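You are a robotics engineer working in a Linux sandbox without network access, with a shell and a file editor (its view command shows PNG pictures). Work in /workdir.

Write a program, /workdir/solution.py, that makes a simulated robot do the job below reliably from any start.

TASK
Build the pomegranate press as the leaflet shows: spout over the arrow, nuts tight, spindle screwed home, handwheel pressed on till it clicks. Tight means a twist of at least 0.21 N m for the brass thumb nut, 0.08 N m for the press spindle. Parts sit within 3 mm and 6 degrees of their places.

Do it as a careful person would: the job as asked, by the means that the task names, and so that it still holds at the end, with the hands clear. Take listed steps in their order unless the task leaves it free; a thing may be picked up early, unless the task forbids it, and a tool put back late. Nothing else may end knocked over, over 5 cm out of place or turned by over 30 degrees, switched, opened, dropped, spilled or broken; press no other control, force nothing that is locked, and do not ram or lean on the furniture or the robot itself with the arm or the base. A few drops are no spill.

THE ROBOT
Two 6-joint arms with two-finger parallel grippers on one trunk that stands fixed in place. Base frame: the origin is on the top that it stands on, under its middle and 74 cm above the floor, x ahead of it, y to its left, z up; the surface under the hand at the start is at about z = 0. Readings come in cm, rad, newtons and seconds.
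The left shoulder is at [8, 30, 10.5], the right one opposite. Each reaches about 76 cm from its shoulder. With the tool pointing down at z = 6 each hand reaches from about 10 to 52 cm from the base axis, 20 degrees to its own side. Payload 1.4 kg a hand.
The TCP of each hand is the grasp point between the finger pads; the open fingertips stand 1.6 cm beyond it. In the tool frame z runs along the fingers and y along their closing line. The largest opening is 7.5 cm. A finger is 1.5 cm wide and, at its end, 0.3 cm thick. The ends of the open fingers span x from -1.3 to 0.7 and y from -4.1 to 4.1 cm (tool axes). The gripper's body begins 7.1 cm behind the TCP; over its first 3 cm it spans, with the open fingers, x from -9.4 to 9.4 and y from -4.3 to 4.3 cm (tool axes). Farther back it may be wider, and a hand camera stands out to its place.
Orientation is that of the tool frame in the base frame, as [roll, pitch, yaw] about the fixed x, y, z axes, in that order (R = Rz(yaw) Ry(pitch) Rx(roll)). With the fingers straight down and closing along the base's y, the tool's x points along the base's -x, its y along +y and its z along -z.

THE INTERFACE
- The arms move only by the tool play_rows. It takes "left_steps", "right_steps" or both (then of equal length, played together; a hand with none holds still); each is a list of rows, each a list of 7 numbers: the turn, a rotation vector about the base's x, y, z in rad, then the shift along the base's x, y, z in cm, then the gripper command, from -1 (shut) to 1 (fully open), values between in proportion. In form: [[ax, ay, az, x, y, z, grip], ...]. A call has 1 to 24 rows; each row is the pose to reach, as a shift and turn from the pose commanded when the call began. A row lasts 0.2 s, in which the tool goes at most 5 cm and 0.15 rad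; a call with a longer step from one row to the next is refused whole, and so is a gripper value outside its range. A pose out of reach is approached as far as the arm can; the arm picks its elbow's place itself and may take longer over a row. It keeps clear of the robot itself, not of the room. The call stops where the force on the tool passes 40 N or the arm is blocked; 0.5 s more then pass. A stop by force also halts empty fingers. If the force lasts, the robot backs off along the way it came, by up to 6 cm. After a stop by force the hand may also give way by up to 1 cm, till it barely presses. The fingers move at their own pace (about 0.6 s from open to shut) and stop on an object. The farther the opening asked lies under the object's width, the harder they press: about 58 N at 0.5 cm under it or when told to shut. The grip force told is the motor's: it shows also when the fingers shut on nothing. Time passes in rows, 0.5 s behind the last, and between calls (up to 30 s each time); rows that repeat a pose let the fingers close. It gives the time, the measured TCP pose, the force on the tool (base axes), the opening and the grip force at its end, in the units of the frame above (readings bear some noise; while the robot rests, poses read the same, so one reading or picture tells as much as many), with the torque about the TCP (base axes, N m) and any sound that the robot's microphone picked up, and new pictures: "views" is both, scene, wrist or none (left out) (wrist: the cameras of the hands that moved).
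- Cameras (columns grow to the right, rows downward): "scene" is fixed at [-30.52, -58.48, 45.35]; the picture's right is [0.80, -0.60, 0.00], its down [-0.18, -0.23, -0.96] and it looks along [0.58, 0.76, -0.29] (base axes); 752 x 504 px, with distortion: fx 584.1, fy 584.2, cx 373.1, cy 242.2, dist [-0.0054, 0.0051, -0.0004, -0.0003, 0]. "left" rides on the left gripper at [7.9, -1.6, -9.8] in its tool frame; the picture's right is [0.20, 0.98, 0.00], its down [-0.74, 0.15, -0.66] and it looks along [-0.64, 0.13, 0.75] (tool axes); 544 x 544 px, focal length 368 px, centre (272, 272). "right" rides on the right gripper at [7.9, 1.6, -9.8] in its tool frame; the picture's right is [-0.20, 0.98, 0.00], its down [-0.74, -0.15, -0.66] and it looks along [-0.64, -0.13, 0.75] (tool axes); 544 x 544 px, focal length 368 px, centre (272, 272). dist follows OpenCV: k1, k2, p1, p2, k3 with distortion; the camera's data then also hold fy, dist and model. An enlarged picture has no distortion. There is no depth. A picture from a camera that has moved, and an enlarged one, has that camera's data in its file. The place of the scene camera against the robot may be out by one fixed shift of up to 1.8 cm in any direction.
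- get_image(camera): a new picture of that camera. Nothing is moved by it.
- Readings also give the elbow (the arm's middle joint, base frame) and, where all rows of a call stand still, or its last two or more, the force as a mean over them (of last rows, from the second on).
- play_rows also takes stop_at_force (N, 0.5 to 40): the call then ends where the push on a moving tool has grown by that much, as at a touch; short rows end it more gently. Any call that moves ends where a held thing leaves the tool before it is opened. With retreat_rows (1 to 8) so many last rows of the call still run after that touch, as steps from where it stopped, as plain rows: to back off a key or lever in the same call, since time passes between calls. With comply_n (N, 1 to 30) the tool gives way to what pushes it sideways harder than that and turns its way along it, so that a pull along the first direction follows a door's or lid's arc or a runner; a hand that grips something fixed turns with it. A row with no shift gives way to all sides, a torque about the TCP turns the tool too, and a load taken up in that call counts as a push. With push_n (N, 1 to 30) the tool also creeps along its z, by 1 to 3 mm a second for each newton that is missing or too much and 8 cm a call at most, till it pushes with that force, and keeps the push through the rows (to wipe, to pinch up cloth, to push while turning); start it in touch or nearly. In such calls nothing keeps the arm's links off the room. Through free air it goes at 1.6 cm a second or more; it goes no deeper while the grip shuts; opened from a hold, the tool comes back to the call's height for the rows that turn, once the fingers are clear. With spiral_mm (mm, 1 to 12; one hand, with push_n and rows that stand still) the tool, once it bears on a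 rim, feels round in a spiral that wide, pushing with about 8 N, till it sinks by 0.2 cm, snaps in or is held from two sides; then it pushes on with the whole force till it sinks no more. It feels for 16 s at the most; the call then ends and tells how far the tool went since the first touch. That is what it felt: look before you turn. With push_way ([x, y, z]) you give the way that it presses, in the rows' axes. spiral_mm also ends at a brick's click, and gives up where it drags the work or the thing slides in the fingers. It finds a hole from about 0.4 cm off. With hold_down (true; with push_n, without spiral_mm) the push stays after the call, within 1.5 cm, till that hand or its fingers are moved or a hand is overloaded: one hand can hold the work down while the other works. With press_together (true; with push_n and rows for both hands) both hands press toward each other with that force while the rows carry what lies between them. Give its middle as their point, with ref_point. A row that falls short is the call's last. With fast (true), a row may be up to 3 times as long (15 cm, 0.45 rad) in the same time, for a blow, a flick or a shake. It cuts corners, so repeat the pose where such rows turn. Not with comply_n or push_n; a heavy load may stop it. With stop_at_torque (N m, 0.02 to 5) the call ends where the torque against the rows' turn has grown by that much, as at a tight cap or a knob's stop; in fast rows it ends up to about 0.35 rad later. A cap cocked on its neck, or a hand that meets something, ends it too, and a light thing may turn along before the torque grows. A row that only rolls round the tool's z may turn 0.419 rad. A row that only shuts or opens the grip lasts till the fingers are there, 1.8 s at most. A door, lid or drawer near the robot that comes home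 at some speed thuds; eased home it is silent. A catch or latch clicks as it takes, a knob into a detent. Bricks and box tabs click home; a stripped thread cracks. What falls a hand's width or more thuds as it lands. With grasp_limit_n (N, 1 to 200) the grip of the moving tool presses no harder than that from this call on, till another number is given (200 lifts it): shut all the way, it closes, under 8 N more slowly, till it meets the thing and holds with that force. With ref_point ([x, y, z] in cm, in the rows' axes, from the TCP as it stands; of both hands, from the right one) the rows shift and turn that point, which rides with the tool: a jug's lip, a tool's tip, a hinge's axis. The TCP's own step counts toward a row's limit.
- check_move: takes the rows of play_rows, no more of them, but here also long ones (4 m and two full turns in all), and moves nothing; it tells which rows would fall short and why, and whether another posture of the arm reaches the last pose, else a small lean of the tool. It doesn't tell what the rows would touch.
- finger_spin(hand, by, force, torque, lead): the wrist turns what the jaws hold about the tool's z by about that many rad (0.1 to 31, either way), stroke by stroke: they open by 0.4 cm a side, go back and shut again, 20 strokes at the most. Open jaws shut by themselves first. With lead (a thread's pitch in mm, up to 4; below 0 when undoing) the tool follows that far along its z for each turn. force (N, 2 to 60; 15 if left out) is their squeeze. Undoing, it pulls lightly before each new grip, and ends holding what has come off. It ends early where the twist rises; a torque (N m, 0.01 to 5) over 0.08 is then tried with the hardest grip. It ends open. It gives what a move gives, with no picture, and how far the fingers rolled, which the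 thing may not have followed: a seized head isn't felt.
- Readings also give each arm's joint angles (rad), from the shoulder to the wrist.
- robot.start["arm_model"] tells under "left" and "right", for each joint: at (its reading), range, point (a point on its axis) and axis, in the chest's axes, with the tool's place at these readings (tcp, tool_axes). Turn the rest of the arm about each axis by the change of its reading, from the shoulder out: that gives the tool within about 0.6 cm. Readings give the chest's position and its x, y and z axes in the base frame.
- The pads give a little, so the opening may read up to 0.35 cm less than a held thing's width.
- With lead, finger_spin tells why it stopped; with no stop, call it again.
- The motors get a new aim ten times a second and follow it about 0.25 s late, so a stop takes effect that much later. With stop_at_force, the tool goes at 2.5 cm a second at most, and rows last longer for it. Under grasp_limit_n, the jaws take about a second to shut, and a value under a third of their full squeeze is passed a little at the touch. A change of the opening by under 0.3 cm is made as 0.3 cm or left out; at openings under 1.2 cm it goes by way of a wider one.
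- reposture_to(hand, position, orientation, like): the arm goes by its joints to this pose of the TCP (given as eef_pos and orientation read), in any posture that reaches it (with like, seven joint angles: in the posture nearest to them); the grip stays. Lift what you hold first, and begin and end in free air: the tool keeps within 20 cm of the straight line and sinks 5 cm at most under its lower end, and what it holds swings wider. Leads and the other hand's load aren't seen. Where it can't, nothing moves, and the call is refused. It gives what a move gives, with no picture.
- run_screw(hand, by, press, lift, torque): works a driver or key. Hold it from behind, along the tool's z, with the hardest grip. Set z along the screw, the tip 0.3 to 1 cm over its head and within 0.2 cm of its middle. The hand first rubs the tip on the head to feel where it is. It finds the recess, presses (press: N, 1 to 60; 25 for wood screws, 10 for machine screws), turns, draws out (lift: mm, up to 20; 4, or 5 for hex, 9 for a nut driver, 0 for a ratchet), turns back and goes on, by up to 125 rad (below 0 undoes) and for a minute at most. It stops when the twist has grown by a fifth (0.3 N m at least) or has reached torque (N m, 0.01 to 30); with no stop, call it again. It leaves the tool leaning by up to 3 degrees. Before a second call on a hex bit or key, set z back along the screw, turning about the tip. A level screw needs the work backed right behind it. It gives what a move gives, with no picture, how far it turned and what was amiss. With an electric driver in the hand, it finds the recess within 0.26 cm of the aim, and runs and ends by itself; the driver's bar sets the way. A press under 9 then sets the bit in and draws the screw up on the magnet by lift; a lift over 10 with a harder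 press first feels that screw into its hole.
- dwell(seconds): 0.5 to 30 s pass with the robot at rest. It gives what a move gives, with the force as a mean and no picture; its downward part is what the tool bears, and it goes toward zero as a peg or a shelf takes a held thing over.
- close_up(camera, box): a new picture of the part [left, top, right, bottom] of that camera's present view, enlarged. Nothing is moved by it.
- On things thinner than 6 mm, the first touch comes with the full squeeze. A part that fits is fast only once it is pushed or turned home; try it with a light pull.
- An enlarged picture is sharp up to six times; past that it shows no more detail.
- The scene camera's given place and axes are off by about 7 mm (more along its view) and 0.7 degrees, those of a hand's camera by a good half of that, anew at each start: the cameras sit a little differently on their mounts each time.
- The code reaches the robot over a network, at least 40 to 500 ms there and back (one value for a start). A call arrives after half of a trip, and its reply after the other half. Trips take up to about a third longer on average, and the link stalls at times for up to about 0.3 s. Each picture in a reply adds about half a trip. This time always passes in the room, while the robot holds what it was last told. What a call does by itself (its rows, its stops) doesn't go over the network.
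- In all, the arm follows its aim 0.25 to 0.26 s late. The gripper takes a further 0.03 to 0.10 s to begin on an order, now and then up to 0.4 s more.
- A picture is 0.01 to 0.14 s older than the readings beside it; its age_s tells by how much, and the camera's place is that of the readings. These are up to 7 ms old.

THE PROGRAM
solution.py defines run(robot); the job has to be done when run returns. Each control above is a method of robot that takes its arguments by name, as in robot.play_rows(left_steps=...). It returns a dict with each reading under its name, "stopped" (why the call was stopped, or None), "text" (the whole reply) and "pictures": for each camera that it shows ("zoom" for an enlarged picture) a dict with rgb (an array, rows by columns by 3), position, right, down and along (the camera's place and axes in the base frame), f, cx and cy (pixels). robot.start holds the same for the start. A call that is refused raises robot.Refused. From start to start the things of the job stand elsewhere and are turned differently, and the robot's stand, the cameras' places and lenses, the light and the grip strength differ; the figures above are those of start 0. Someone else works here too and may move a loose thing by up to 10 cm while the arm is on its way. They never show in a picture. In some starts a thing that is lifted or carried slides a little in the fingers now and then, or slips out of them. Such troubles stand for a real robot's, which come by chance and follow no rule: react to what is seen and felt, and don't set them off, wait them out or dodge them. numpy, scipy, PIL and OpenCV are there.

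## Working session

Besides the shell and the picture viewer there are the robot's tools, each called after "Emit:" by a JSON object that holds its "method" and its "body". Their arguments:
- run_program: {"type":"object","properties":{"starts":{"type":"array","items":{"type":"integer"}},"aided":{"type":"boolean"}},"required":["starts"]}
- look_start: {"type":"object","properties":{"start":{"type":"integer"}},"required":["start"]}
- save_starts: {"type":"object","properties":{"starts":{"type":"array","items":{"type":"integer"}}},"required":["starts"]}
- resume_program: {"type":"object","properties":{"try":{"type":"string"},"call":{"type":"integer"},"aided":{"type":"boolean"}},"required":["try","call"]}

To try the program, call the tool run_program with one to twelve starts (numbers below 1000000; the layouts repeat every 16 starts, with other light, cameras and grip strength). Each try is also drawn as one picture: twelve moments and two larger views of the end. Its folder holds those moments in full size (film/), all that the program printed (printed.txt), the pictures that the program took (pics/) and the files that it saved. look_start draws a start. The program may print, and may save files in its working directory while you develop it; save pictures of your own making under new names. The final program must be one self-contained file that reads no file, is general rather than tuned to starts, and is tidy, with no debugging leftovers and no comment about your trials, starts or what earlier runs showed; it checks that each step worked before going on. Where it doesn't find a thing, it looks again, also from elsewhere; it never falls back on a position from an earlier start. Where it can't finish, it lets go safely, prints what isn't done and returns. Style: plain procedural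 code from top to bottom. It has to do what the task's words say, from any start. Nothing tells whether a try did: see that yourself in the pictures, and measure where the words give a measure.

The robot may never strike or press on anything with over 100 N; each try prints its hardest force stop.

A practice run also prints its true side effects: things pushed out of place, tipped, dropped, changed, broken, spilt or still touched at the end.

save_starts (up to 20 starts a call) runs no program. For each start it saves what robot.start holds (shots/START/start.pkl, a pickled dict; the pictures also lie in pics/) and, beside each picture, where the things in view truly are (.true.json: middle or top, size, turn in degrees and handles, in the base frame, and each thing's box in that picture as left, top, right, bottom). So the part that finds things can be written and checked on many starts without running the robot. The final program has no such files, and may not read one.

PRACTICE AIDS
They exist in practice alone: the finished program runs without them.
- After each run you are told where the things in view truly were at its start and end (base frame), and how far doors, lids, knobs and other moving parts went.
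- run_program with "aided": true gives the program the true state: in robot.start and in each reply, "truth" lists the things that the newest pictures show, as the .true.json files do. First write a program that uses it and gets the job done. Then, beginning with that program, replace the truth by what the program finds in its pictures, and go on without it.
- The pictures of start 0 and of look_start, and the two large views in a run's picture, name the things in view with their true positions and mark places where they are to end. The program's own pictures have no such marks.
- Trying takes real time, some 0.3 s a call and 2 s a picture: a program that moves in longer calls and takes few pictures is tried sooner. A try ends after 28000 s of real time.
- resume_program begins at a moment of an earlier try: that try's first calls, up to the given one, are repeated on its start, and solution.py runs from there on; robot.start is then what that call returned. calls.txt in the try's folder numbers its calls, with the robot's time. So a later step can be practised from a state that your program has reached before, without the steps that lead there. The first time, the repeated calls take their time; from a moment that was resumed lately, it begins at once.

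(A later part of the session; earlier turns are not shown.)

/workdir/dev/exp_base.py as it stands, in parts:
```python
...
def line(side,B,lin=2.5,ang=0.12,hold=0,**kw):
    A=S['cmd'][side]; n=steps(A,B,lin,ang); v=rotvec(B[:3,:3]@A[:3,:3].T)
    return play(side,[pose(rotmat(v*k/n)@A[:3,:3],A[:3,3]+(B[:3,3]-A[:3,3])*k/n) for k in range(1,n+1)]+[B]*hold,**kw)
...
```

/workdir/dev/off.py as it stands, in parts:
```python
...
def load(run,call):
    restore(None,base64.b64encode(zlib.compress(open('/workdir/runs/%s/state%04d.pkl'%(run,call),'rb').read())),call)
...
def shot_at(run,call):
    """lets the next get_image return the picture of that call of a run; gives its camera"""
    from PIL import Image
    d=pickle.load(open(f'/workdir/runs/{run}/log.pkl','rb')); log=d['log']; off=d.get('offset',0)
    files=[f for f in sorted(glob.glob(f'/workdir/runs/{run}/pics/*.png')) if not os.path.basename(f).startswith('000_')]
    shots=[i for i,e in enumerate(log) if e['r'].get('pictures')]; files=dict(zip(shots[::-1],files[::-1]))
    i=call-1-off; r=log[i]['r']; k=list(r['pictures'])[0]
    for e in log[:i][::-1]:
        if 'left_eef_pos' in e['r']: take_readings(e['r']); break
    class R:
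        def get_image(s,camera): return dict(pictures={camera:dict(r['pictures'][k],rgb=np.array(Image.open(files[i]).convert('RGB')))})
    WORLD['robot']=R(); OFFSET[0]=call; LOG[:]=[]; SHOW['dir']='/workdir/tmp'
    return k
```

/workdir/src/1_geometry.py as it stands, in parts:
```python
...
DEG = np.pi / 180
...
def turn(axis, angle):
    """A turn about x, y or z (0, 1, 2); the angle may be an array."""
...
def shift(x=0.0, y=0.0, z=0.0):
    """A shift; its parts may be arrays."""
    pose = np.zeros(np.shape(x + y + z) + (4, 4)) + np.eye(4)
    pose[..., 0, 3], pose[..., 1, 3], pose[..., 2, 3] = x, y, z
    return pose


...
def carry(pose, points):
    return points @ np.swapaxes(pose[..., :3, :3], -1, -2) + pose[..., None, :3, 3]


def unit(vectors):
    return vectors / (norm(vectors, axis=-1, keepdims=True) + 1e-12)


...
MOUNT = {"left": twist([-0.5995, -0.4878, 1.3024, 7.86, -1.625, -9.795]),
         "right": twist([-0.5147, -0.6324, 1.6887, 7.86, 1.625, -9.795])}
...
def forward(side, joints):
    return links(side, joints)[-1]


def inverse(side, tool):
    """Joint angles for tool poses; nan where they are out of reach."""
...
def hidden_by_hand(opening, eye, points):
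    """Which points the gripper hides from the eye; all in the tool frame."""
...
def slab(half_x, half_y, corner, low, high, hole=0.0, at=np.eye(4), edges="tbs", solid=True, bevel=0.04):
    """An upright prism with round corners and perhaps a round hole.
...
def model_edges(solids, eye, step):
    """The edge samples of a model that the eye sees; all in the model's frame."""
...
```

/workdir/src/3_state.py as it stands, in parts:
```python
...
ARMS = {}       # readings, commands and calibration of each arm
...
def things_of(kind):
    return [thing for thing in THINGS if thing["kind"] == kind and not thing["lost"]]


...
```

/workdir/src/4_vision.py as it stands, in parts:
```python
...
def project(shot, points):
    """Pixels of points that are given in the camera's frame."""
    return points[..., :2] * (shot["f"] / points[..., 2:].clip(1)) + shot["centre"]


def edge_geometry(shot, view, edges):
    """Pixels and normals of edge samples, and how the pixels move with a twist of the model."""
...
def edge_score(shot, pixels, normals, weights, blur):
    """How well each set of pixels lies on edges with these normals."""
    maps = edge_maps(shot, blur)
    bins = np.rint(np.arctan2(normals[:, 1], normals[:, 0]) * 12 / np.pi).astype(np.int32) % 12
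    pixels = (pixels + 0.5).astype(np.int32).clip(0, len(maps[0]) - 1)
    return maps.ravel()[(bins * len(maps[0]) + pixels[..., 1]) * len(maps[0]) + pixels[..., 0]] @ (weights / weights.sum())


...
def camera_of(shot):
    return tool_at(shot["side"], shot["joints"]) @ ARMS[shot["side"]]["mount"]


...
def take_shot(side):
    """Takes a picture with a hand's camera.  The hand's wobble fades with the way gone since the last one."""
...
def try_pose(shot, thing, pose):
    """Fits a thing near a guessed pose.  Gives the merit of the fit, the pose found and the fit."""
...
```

View /workdir/tmp/m.png

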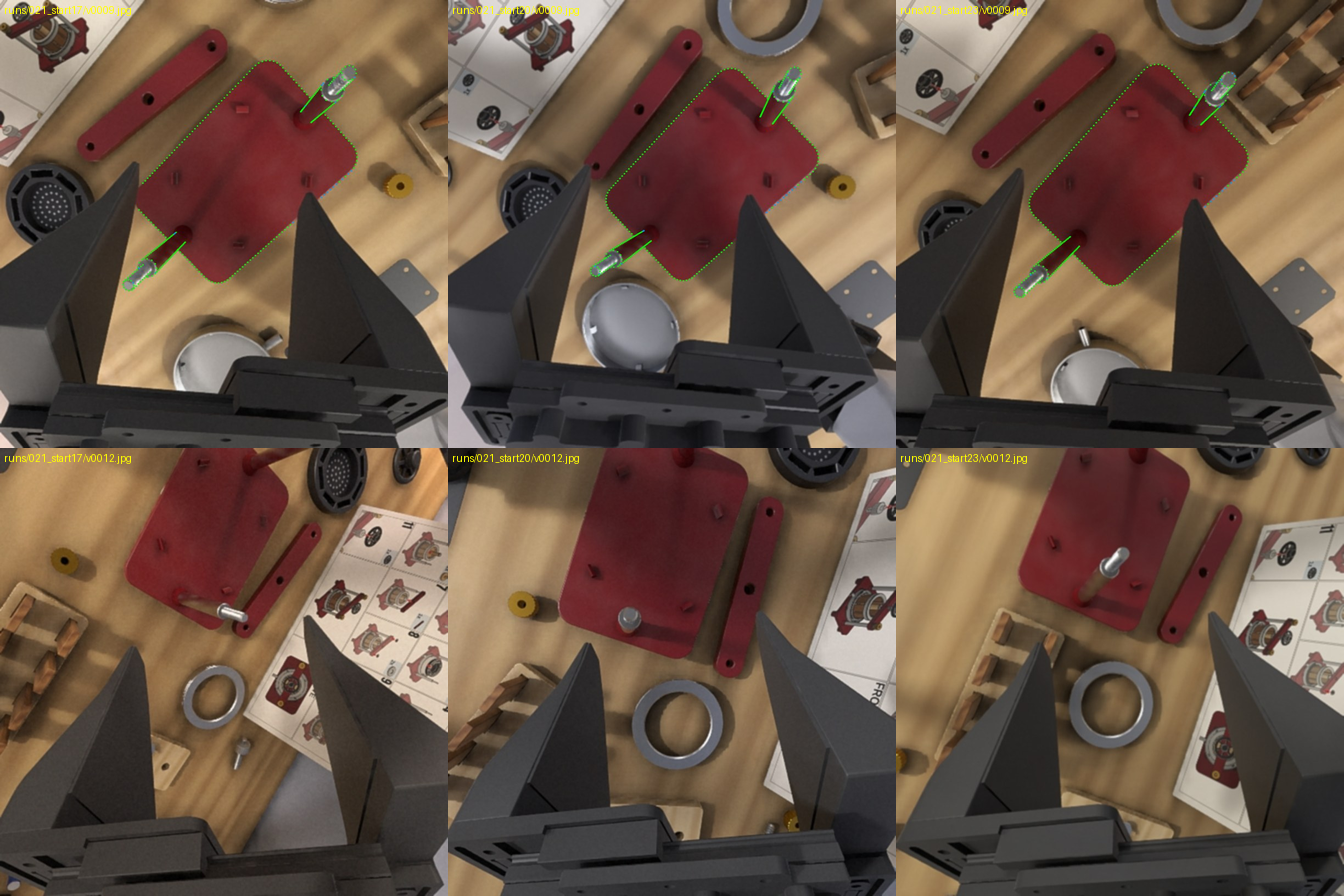

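```bash
cd /workdir; for s in 19 21 22 24 25 26 27 28 29; do echo "== $s"; grep -E "detect (spindle|nut)" runs/021_start$s/notes.txt | cut -c1-70 | tr '\n' '|' | sed 's/detect //g; s/  */ /g' | cut -c1-900; echo; done; python - <<'EOF'
import pickle,glob
for r in sorted(glob.glob('/workdir/runs/021*/log.pkl')):
    d=pickle.load(open(r,'rb')); seen={}
    for e in d['log']:
        for t in e['r'].get('truth') or []:
            if t['name'] in('press spindle','handwheel','brass thumb nut','press frame') or 'hous' in t['name'] or 'motor' in t['name']: seen[(t['name'][:11],tuple(t.get('centre')))]=(t.get('yaw'),t.get('tilt'))
    print(r.split('/')[-2],seen)
EOF
```

```text
== 19
14: nut 0.97 [52.6 -2.77 0. ]|14: spindle 0.65 [50.82 9.89 0.56]|20: nut 0.91 [52.56 -2.7 0. ]|22: spindle 0.53 [50.98 10.09 0.56]|24: spindle 0.69 [51.37 10.65 0.56]|69: nut 0.83 [ 30.78 -12.43 0. ]|71: nut 0.90 [ 30.75 -12.3 0. ]|

== 21
14: spindle 0.75 [ 26.79 -10.32 0.56]|20: spindle 0.76 [27.43 -9.73 0.56]|45: nut 0.88 [47.72 22.02 0. ]|49: nut 0.97 [47.58 22.06 0. ]|51: nut 0.64 [48.06 23.51 3.13]|53: nut 0.55 [47.54 22.32 1.75]|55: nut 0.55 [48.06 19.73 3.13]|57: nut 0.62 [47.65 22.13 3.75]|73: nut 0.50 [47.11 20.85 1.75]|75: nut 0.87 [ 19.03 -11.37 0. ]|77: nut 0.81 [ 19.25 -11.25 0. ]|

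== 22
14: nut 0.92 [45.02 11.5 1.75]|14: nut 0.85 [41.47 4.87 0. ]|20: nut 0.78 [45.9 11.5 1.75]|22: nut 0.89 [42.09 4.83 0. ]|25: spindle 0.67 [44.63 45.14 2.31]|37: spindle 0.69 [46.57 50.12 2.31]|

== 24
13: nut 0.97 [38.25 55.25 0. ]|13: nut 0.94 [36.98 12.94 0. ]|29: nut 0.91 [38.66 54.38 0. ]|31: nut 0.96 [36.53 11.96 0. ]|42: spindle 0.56 [ 4.66 69.04 2.31]|52: spindle 0.62 [52.07 20.82 0.56]|59: spindle 0.60 [45.1 71.99 2.31]|61: spindle 0.62 [45.57 70.34 0.56]|63: spindle 0.57 [44.61 73.94 2.31]|65: spindle 0.57 [36.49 71.92 2.31]|67: spindle 0.59 [40.11 74.64 2.31]|85: spindle 0.56 [20.55 94.47 0.56]|88: spindle 0.79 [52.3 20.98 0.56]|90: spindle 0.72 [52.23 20.9 0.56]|

== 25
13: nut 0.77 [43.27 -5.81 0. ]|13: nut 0.82 [39.01 3.48 1.38]|13: spindle 0.66 [ 44.95 -12.28 0.56]|21: nut 0.85 [42.89 -5.53 0. ]|23: nut 0.79 [40.7 4.42 1.38]|25: spindle 0.79 [ 44.92 -12.38 0.56]|

== 26
23: spindle 0.73 [44.51 31.35 2.31]|35: spindle 0.60 [42.8 25.81 2.31]|37: spindle 0.51 [45.76 28.84 2.31]|45: nut 0.97 [ 12.88 -15.12 0. ]|45: nut 0.95 [ 15.57 -23.73 0. ]|45: spindle 0.67 [ 24.51 -28.27 0.56]|47: nut 0.84 [ 12.75 -14.99 0. ]|49: nut 0.91 [ 15.58 -23.73 0. ]|51: spindle 0.68 [ 24.84 -28.25 0.56]|

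== 27
21: nut 0.94 [47.62 8.25 0. ]|21: nut 0.54 [47.28 8.25 1.75]|27: nut 0.84 [47.32 7.8 0. ]|29: spindle 0.56 [42.69 49.46 2.31]|41: nut 0.76 [11.42 9.28 0. ]|47: nut 0.89 [11.36 9.17 0. ]|49: spindle 0.72 [50.79 1.16 0.56]|51: spindle 0.56 [50.84 1.09 0.56]|55: spindle 0.51 [52.13 1.61 2.31]|61: spindle 0.64 [50.45 47.73 2.31]|63: spindle 0.63 [45.88 50.84 2.31]|65: spindle 0.56 [49.66 47.42 2.31]|69: spindle 0.65 [46.65 46.36 2.31]|77: spindle 0.56 [44.03 47.34 2.31]|83: spindle 0.53 [45.24 46.19 2.31]|85: spindle 0.55 [43.76 43.37 2.31]|95: spindle 0.50 [-3.55 37.06 0.56]|106: spindle 0.55 [58.69 4.39 0.56]|114: spindle 0.51 [45.87 43.66 2.31]|120: spindle 0.57 [47.83 46.13 2.31]|122: spindle 0.52 [43.19 43.28 2.31]|136: spindle 0.53 [46.9 44.8 2.31]|

== 28
13: nut 0.54 [52.56 4.53 1.75]|13: nut 0.55 [52.56 4.53 1.75]|13: spindle 0.61 [64. 2.04 0.56]|23: spindle 0.61 [37.96 47.89 2.31]|37: nut 0.80 [17.4 7.05 0. ]|37: nut 0.63 [51.69 4.32 3.75]|39: nut 0.91 [17.53 6.81 0. ]|41: nut 0.53 [53.41 4.82 1.38]|41: spindle 0.81 [63.65 1.75 0.56]|44: spindle 0.86 [63.93 1.84 0.56]|62: nut 0.58 [52.93 4.72 1.75]|69: nut 0.54 [16.95 6.87 3.13]|84: nut 0.58 [53.05 4.12 1.75]|86: nut 0.56 [53.1 4.6 3.13]|104: nut 0.51 [52.58 5.62 3.13]|110: nut 0.54 [51.76 4.94 3.75]|127: nut 0.55 [17.28 7.01 1.75]|131: nut 0.59 [16.52 5.59 1.75]|

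== 29
14: nut 0.91 [42.4 -4.33 1.75]|14: nut 0.89 [45.06 17.46 2. ]|20: nut 0.88 [42.35 -4.69 1.75]|22: nut 0.89 [45.39 17.66 2. ]|25: spindle 0.57 [38.22 50.29 2.31]|48: spindle 0.69 [49.11 -3.13 0.56]|50: spindle 0.74 [49.08 -3.11 0.56]|

021_start17 {('brass thumb', (25.5, -13.0, 1.0)): (-172.0, 0), ('press spind', (55.7, 0.0, 1.2)): (-114.0, 80), ('handwheel', (56.7, 60.9, 1.2)): (169.0, 0), ('brass thumb', (17.2, 15.7, 1.0)): (-51.0, 0)}
021_start19 {('brass thumb', (30.8, -12.5, 1.0)): (-115.0, 0)}
021_start20 {('brass thumb', (59.1, 1.3, 1.0)): (-140.0, 0)}
021_start21 {('brass thumb', (45.9, 22.6, 1.0)): (169.0, 0), ('brass thumb', (17.8, -10.9, 1.0)): (-102.0, 0), ('press spind', (27.3, -6.8, 1.2)): (-57.0, 80)}
021_start22 {('brass thumb', (41.6, 5.6, 1.0)): (89.0, 0)}
021_start23 {('brass thumb', (17.6, -5.4, 1.0)): (-141.0, 0)}
021_start24 {('brass thumb', (36.0, 54.7, 1.0)): (-41.0, 0)}
021_start25 {('brass thumb', (39.8, 4.6, 1.3)): (-91.0, 90), ('brass thumb', (43.2, -5.2, 1.0)): (38.0, 0), ('press spind', (48.4, -10.8, 1.2)): (-116.0, 80), ('handwheel', (57.9, 42.6, 1.2)): (-63.0, 0)}
021_start26 {('brass thumb', (12.9, -14.4, 1.0)): (-107.0, 0), ('brass thumb', (15.7, -23.0, 1.0)): (57.0, 0), ('handwheel', (60.7, 37.1, 1.2)): (-61.0, 0), ('press spind', (25.5, -30.8, 1.2)): (50.0, 80)}
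021_start27 {('brass thumb', (48.4, 9.4, 1.0)): (-95.0, 0)}
021_start28 {('brass thumb', (16.4, 6.3, 1.0)): (144.0, 0)}
021_start29 {('brass thumb', (42.8, -4.3, 2.8)): (-18.0, 1)}
```

```bash
cd /workdir; cat > tmp/crop.py <<'EOF'
"""crop.py out run:call:x,y,z ... : crops round a place in the pictures (raw)"""
import sys
exec(open('/workdir/dev/off.py').read())
from PIL import Image, ImageDraw
def raw(run,call):
    d=pickle.load(open(f'/workdir/runs/{run}/log.pkl','rb')); log=d['log']; off=d.get('offset',0)
    files=[f for f in sorted(glob.glob(f'/workdir/runs/{run}/pics/*.png')) if not os.path.basename(f).startswith('000_')]
    shots=[i for i,e in enumerate(log) if e['r'].get('pictures')]; files=dict(zip(shots[::-1],files[::-1]))
    i=call-1-off; p=list(log[i]['r']['pictures'].values())[0]
    return Image.open(files[i]).convert('RGB'),p
tiles=[]
for a in sys.argv[3:]:
    run,call,pt=a.split(':'); im,p=raw(run,int(call)); v=np.array(eval(pt),float)-p['position']
    z=v@p['along']; u,w=p['cx']+p['f']*(v@p['right'])/z,p['cy']+p['f']*(v@p['down'])/z; r=float(sys.argv[2])*p['f']/z
    t=im.crop((int(u-r),int(w-r),int(u+r),int(w+r))).resize((330,330),Image.BICUBIC); ImageDraw.Draw(t).text((3,3),run[-2:]+':'+call+' d%.0f'%z,fill='yellow'); tiles.append(t)
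o=Image.new('RGB',(330*4,330*((len(tiles)+3)//4)))
for k,t in enumerate(tiles): o.paste(t,(k%4*330,k//4*330))
o.save(sys.argv[1])
EOF
python tmp/crop.py tmp/m.png 7 021_start19:22:48.2,12.5,1 021_start19:24:48.2,12.5,1 021_start21:20:28.7,-7,1 021_start24:90:54.5,18.4,1 021_start25:25:48.4,-11,1 021_start26:51:25.4,-32,1 021_start27:51:53,2,1 021_start28:44:66.6,-0.5,1 021_start28:41:52.6,4.5,1 021_start28:84:52.6,4.5,1 021_start29:22:44.3,18.4,1 021_start29:50:51,-6,1
```

```text
(no output)
```

View /workdir/tmp/m.png

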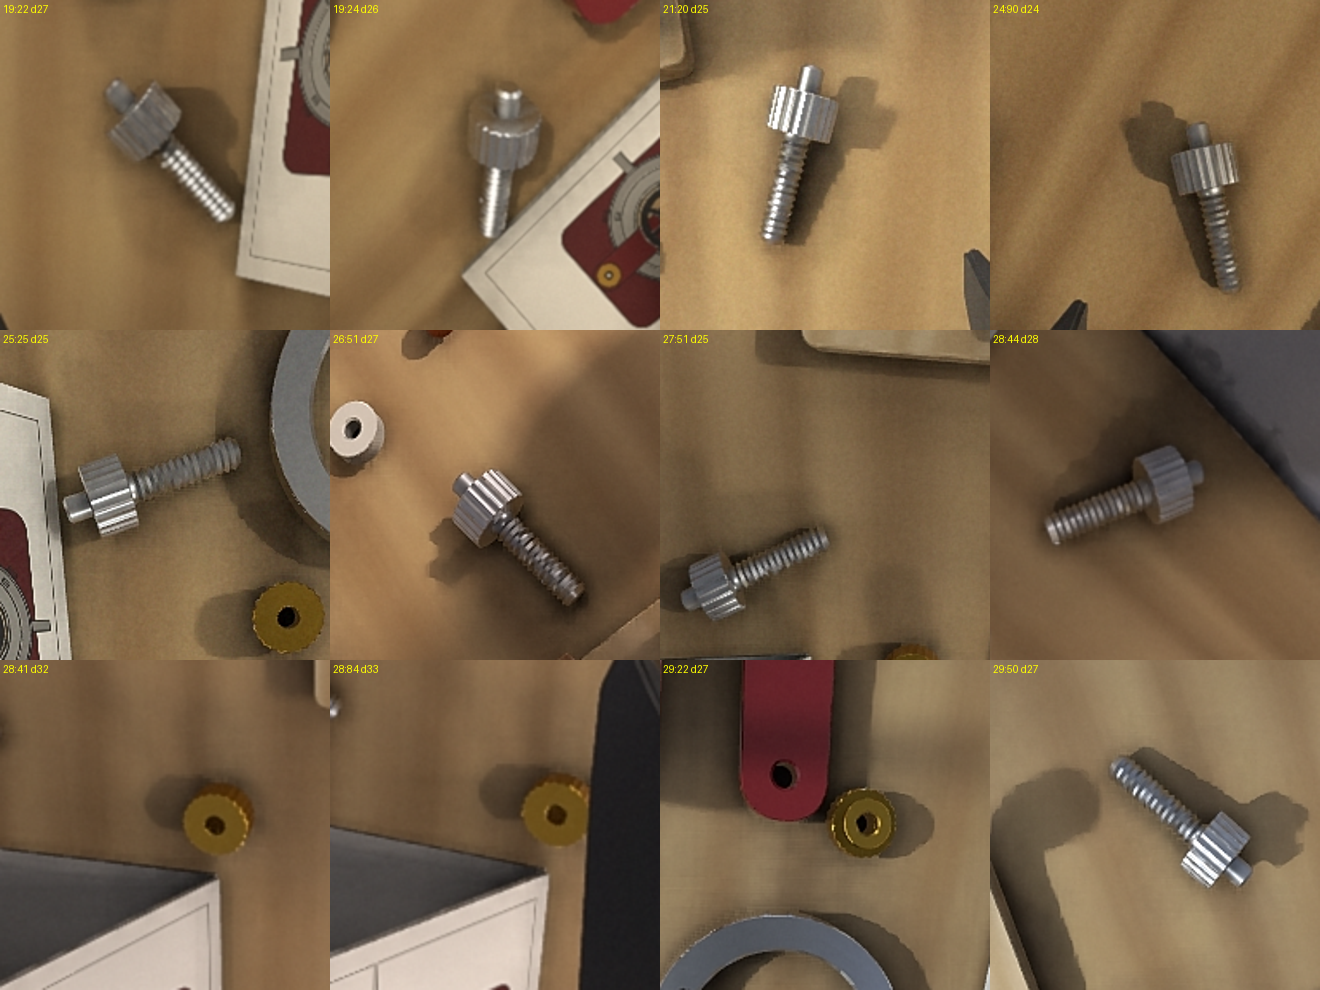

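```bash
cd /workdir; cat > tmp/sp.py <<'EOF'
exec(open('/workdir/dev/off.py').read())
import sys
tiles=[]
def state(run): return int(sorted(glob.glob(f'/workdir/runs/{run}/state*.pkl'))[0][-8:-4])
cases=[('021_start19',22),('021_start19',24),('021_start21',20),('021_start24',90),('021_start25',25),('021_start26',51),('021_start28',44),('021_start29',50)]
for run,call in cases:
    load(run,state(run)); side=shot_at(run,call); t=things_of('spindle')[0]
    shot=take_shot(side); p=t['pose']
    best=max((try_pose(shot,t,p) for _ in range(3)),key=lambda o:o[0]); fit=best[2]
    px=fit['pixels']; c=px.mean(0); r=int(np.abs(px-c).max()+8); k=330/(2*r)
    M=np.array([[k,0,-(c[0]-r)*k],[0,k,-(c[1]-r)*k]])
    im=cv2.warpAffine(shot['colours'].clip(0,255).astype(np.uint8)[...,::-1],M,(330,330),flags=cv2.INTER_CUBIC)
    for (u,v),g in zip(px,fit['there']): cv2.circle(im,(int((u-c[0]+r)*k),int((v-c[1]+r)*k)),2,(0,255,0) if g>0.5 else (0,0,255),-1)
    cv2.putText(im,'%.2f'%best[0],(3,14),0,0.5,(0,255,255)); tiles.append(im)
cv2.imwrite('/workdir/tmp/m.png',np.vstack([np.hstack(tiles[:4]),np.hstack(tiles[4:])]))
EOF
python tmp/sp.py
```

```text
(no output)
```

View /workdir/tmp/m.png

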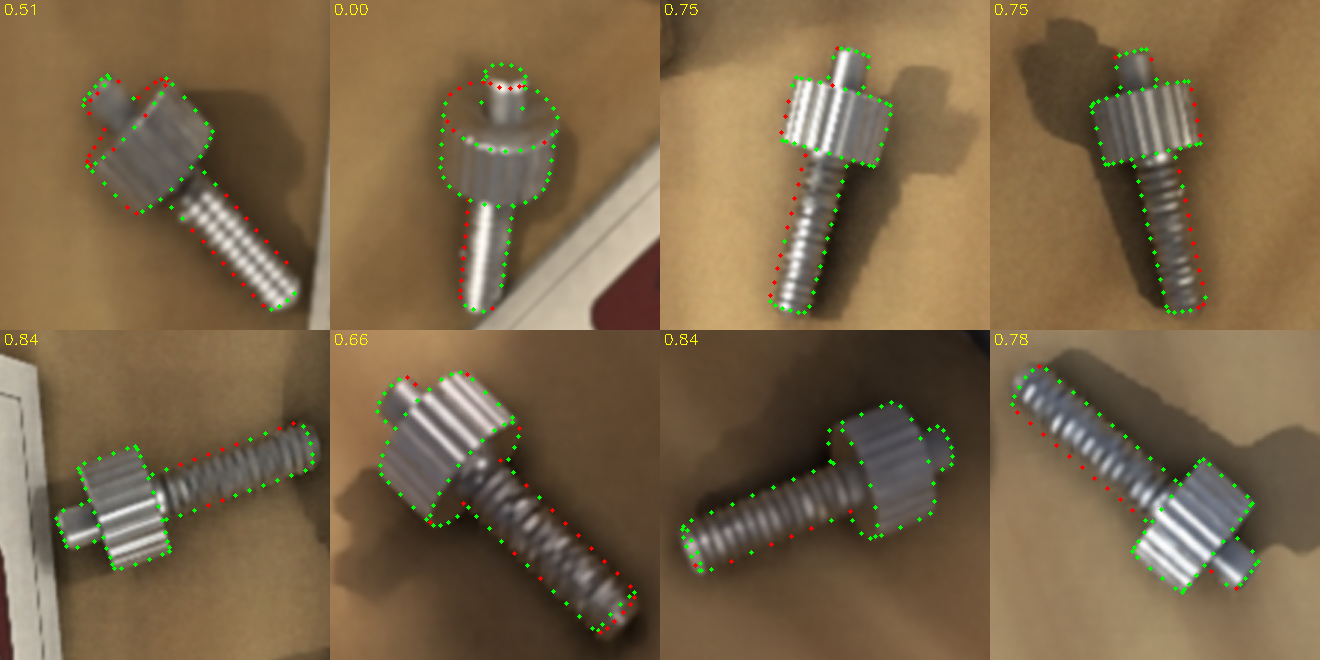

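```bash
cd /workdir; cat > tmp/ortho.py <<'EOF'
exec(open('/workdir/dev/off.py').read())
import sys
from PIL import Image
def state(run): return int(sorted(glob.glob(f'/workdir/runs/{run}/state*.pkl'))[0][-8:-4])
tiles=[]; K=6.0; Z=float(sys.argv[1])
xs=np.arange(-42,68,1/K); ys=np.arange(46,-6,-1/K)
G=np.stack(np.meshgrid(xs,ys,Z),-1)[:,:,0]
for run in sys.argv[2:]:
    load(run,state(run)); B=things_of('base')[0]['pose']; P=carry(B,G.reshape(-1,3))
    d=pickle.load(open(f'/workdir/runs/{run}/log.pkl','rb')); log=d['log'][:state(run)]
    files=[f for f in sorted(glob.glob(f'/workdir/runs/{run}/pics/*.png')) if not os.path.basename(f).startswith('000_')]
    out=np.zeros((len(P),3),np.uint8); best=np.full(len(P),0.0)
    for f,e in zip(files,[e for e in log if e['r'].get('pictures')]):
        side,p=list(e['r']['pictures'].items())[0]; arm=ARMS[side]
        place=shift(*(p['position']-arm['origin'])); place[:3,:3]=np.transpose([p[k] for k in('right','down','along')])
        j=inverse(side,place@inv(MOUNT[side])); 
        if np.isnan(j).any(): continue
        cam=forward(side,j+arm['offsets'])@arm['mount']; L=carry(inv(cam),P)
        uv=L[:,:2]*p['f']/L[:,2:].clip(1)+[p['cx'],p['cy']]
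        ok=(uv>2).all(1)&(uv[:,0]<541)&(uv[:,1]<400)&(L[:,2]>5)
        idx=np.flatnonzero(ok); ok[idx]=~hidden_by_hand(7.5,arm['mount'][:3,3],carry(arm['mount'],L[idx]))
        q=(unit(cam[:3,3]-P)[:,2])**2*ok
        m=q>best; im=np.array(Image.open(f).convert('RGB')); out[m]=im[uv[m,1].astype(int),uv[m,0].astype(int)]; best[m]=q[m]
    im=out.reshape(len(ys),len(xs),3)[...,::-1].copy()
    for x in range(-40,68,10): cv2.line(im,(int((x+42)*K),0),(int((x+42)*K),999),(255,255,0),1); cv2.putText(im,str(x),(int((x+42)*K)+2,10),0,0.35,(0,255,255))
    for y in range(0,46,10): cv2.line(im,(0,int((46-y)*K)),(9999,int((46-y)*K)),(255,255,0),1); cv2.putText(im,str(y),(0,int((46-y)*K)-2),0,0.35,(0,255,255))
    cv2.putText(im,run,(20,300),0,0.5,(0,255,255)); tiles.append(im)
cv2.imwrite('/workdir/tmp/m.png',np.vstack([np.hstack(tiles[k:k+2]) for k in range(0,len(tiles),2)]))
EOF
python tmp/ortho.py 0 021_start19 021_start21 021_start24 021_start25 021_start27 021_start28 017_start32 017_start34
```

```text
(no output)
```

View /workdir/tmp/m.png

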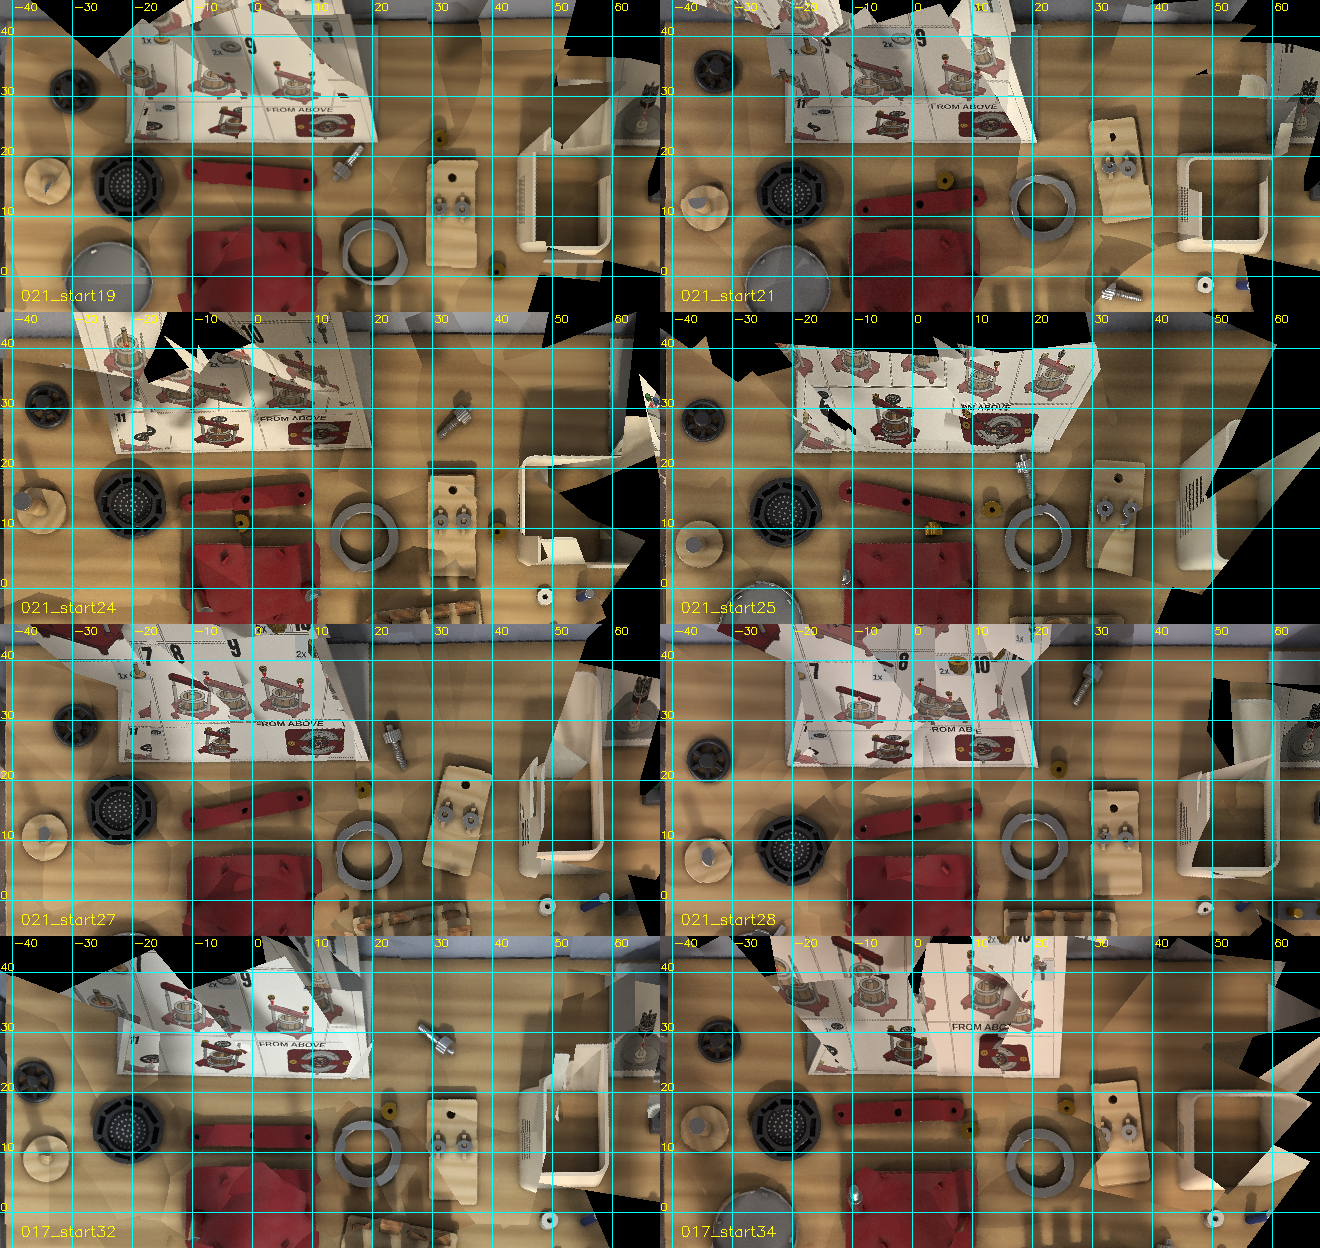

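```bash
cd /workdir; cat > tmp/roomfit.py <<'EOF'
exec(open('/workdir/dev/off.py').read())
from scipy.optimize import minimize
def state(run): return int(sorted(glob.glob(f'/workdir/runs/{run}/state*.pkl'))[0][-8:-4])
def shots(run,n=9):
    load(run,state(run)); B=things_of('base')[0]['pose']; out=[]
    log=pickle.load(open(f'/workdir/runs/{run}/log.pkl','rb'))['log'][:state(run)]
    for c in [i+1 for i,e in enumerate(log) if e['name']=='get_image'][2:][:n]:
        side=shot_at(run,c); s=take_shot(side); s['view']=inv(camera_of(s))@B; s['c']=c; out.append(s)
    return out
def leaflet(p): return [slab(p[0],p[1],0.05,-0.2,0,at=shift(p[3],p[4])@turn(0,p[2]*DEG)@shift(y=p[1]),edges='t')]
def housing(p): return [slab(p[0],p[1],p[5],0,p[2],at=shift(p[3],p[4]),edges='tbs')]
def edges(s,m):
    e=model_edges(m,inv(s['view'])[:3,3],0.7); pts=carry(s['view'],e[:,:3]); px=project(s,pts)
    ok=(px>3).all(1)&(px<540).all(1)&(pts[:,2]>5); ok[ok]=s['open'][px[ok,1].astype(int),px[ok,0].astype(int)]
    return e[ok]
def score(S,m,blur):
    t=0;n=0
    for s in S:
        e=edges(s,m)
        if len(e)>10:
            px,nn,_=edge_geometry(s,s['view'],e); t+=edge_score(s,px,nn,e[:,6],blur)*e[:,6].sum(); n+=e[:,6].sum()
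    return t/(n+30)
tiles=[]
for run,x0 in (('021_start19',0),('021_start25',2),('021_start27',-1.5)):
    S=shots(run); ms=[]
    for f,p0,st in ((leaflet,[21,15,63,x0,22.6],[.5,1,3,.5,.3]),(housing,[7,8,10,51.5,12.3,1.2],[.3,.3,1,.3,.3,.3])):
        p0=np.array(p0,float); st=np.array(st)
        for blur in (8,4):
            r=minimize(lambda d:-score(S,f(p0+d*st),blur),np.zeros(len(p0)),method='Nelder-Mead',options=dict(maxfev=160,initial_simplex=np.vstack([np.zeros(len(p0)),np.eye(len(p0))*blur/5]))); p0=p0+r.x*st
        print(run,f.__name__,p0,-r.fun); ms+=f(p0)
    for s in sorted(S,key=lambda s:-len(edges(s,ms)))[:3]:
        im=s['colours'].clip(0,255).astype(np.uint8)[...,::-1].copy()
        for u,v in edge_geometry(s,s['view'],edges(s,ms))[0]: cv2.circle(im,(int(u+.5),int(v+.5)),1,(0,255,0),-1)
        tiles.append(cv2.resize(im[:440],None,fx=0.8,fy=0.8))
cv2.imwrite('/workdir/tmp/m.png',np.vstack([np.hstack(tiles[k:k+3]) for k in (0,3,6)]))
EOF
python tmp/roomfit.py
```

```text
021_start19 leaflet [21.25 16.98 60.63 -0.11 22.47] 0.8078690925244204
021_start19 housing [ 7.46  8.23  9.56 51.6  12.38  1.05] 0.7330529276699039
021_start25 leaflet [21.35 15.78 61.98  1.7  22.74] 0.8416749991341771
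021_start25 housing [ 6.91  8.15  9.87 51.88 12.43  1.52] 0.23283095444951737
021_start27 leaflet [20.79 15.67 62.99 -1.18 23.23] 0.7174443814488078
021_start27 housing [ 7.   8.  10.  51.5 12.3  1.2] 0.0
```

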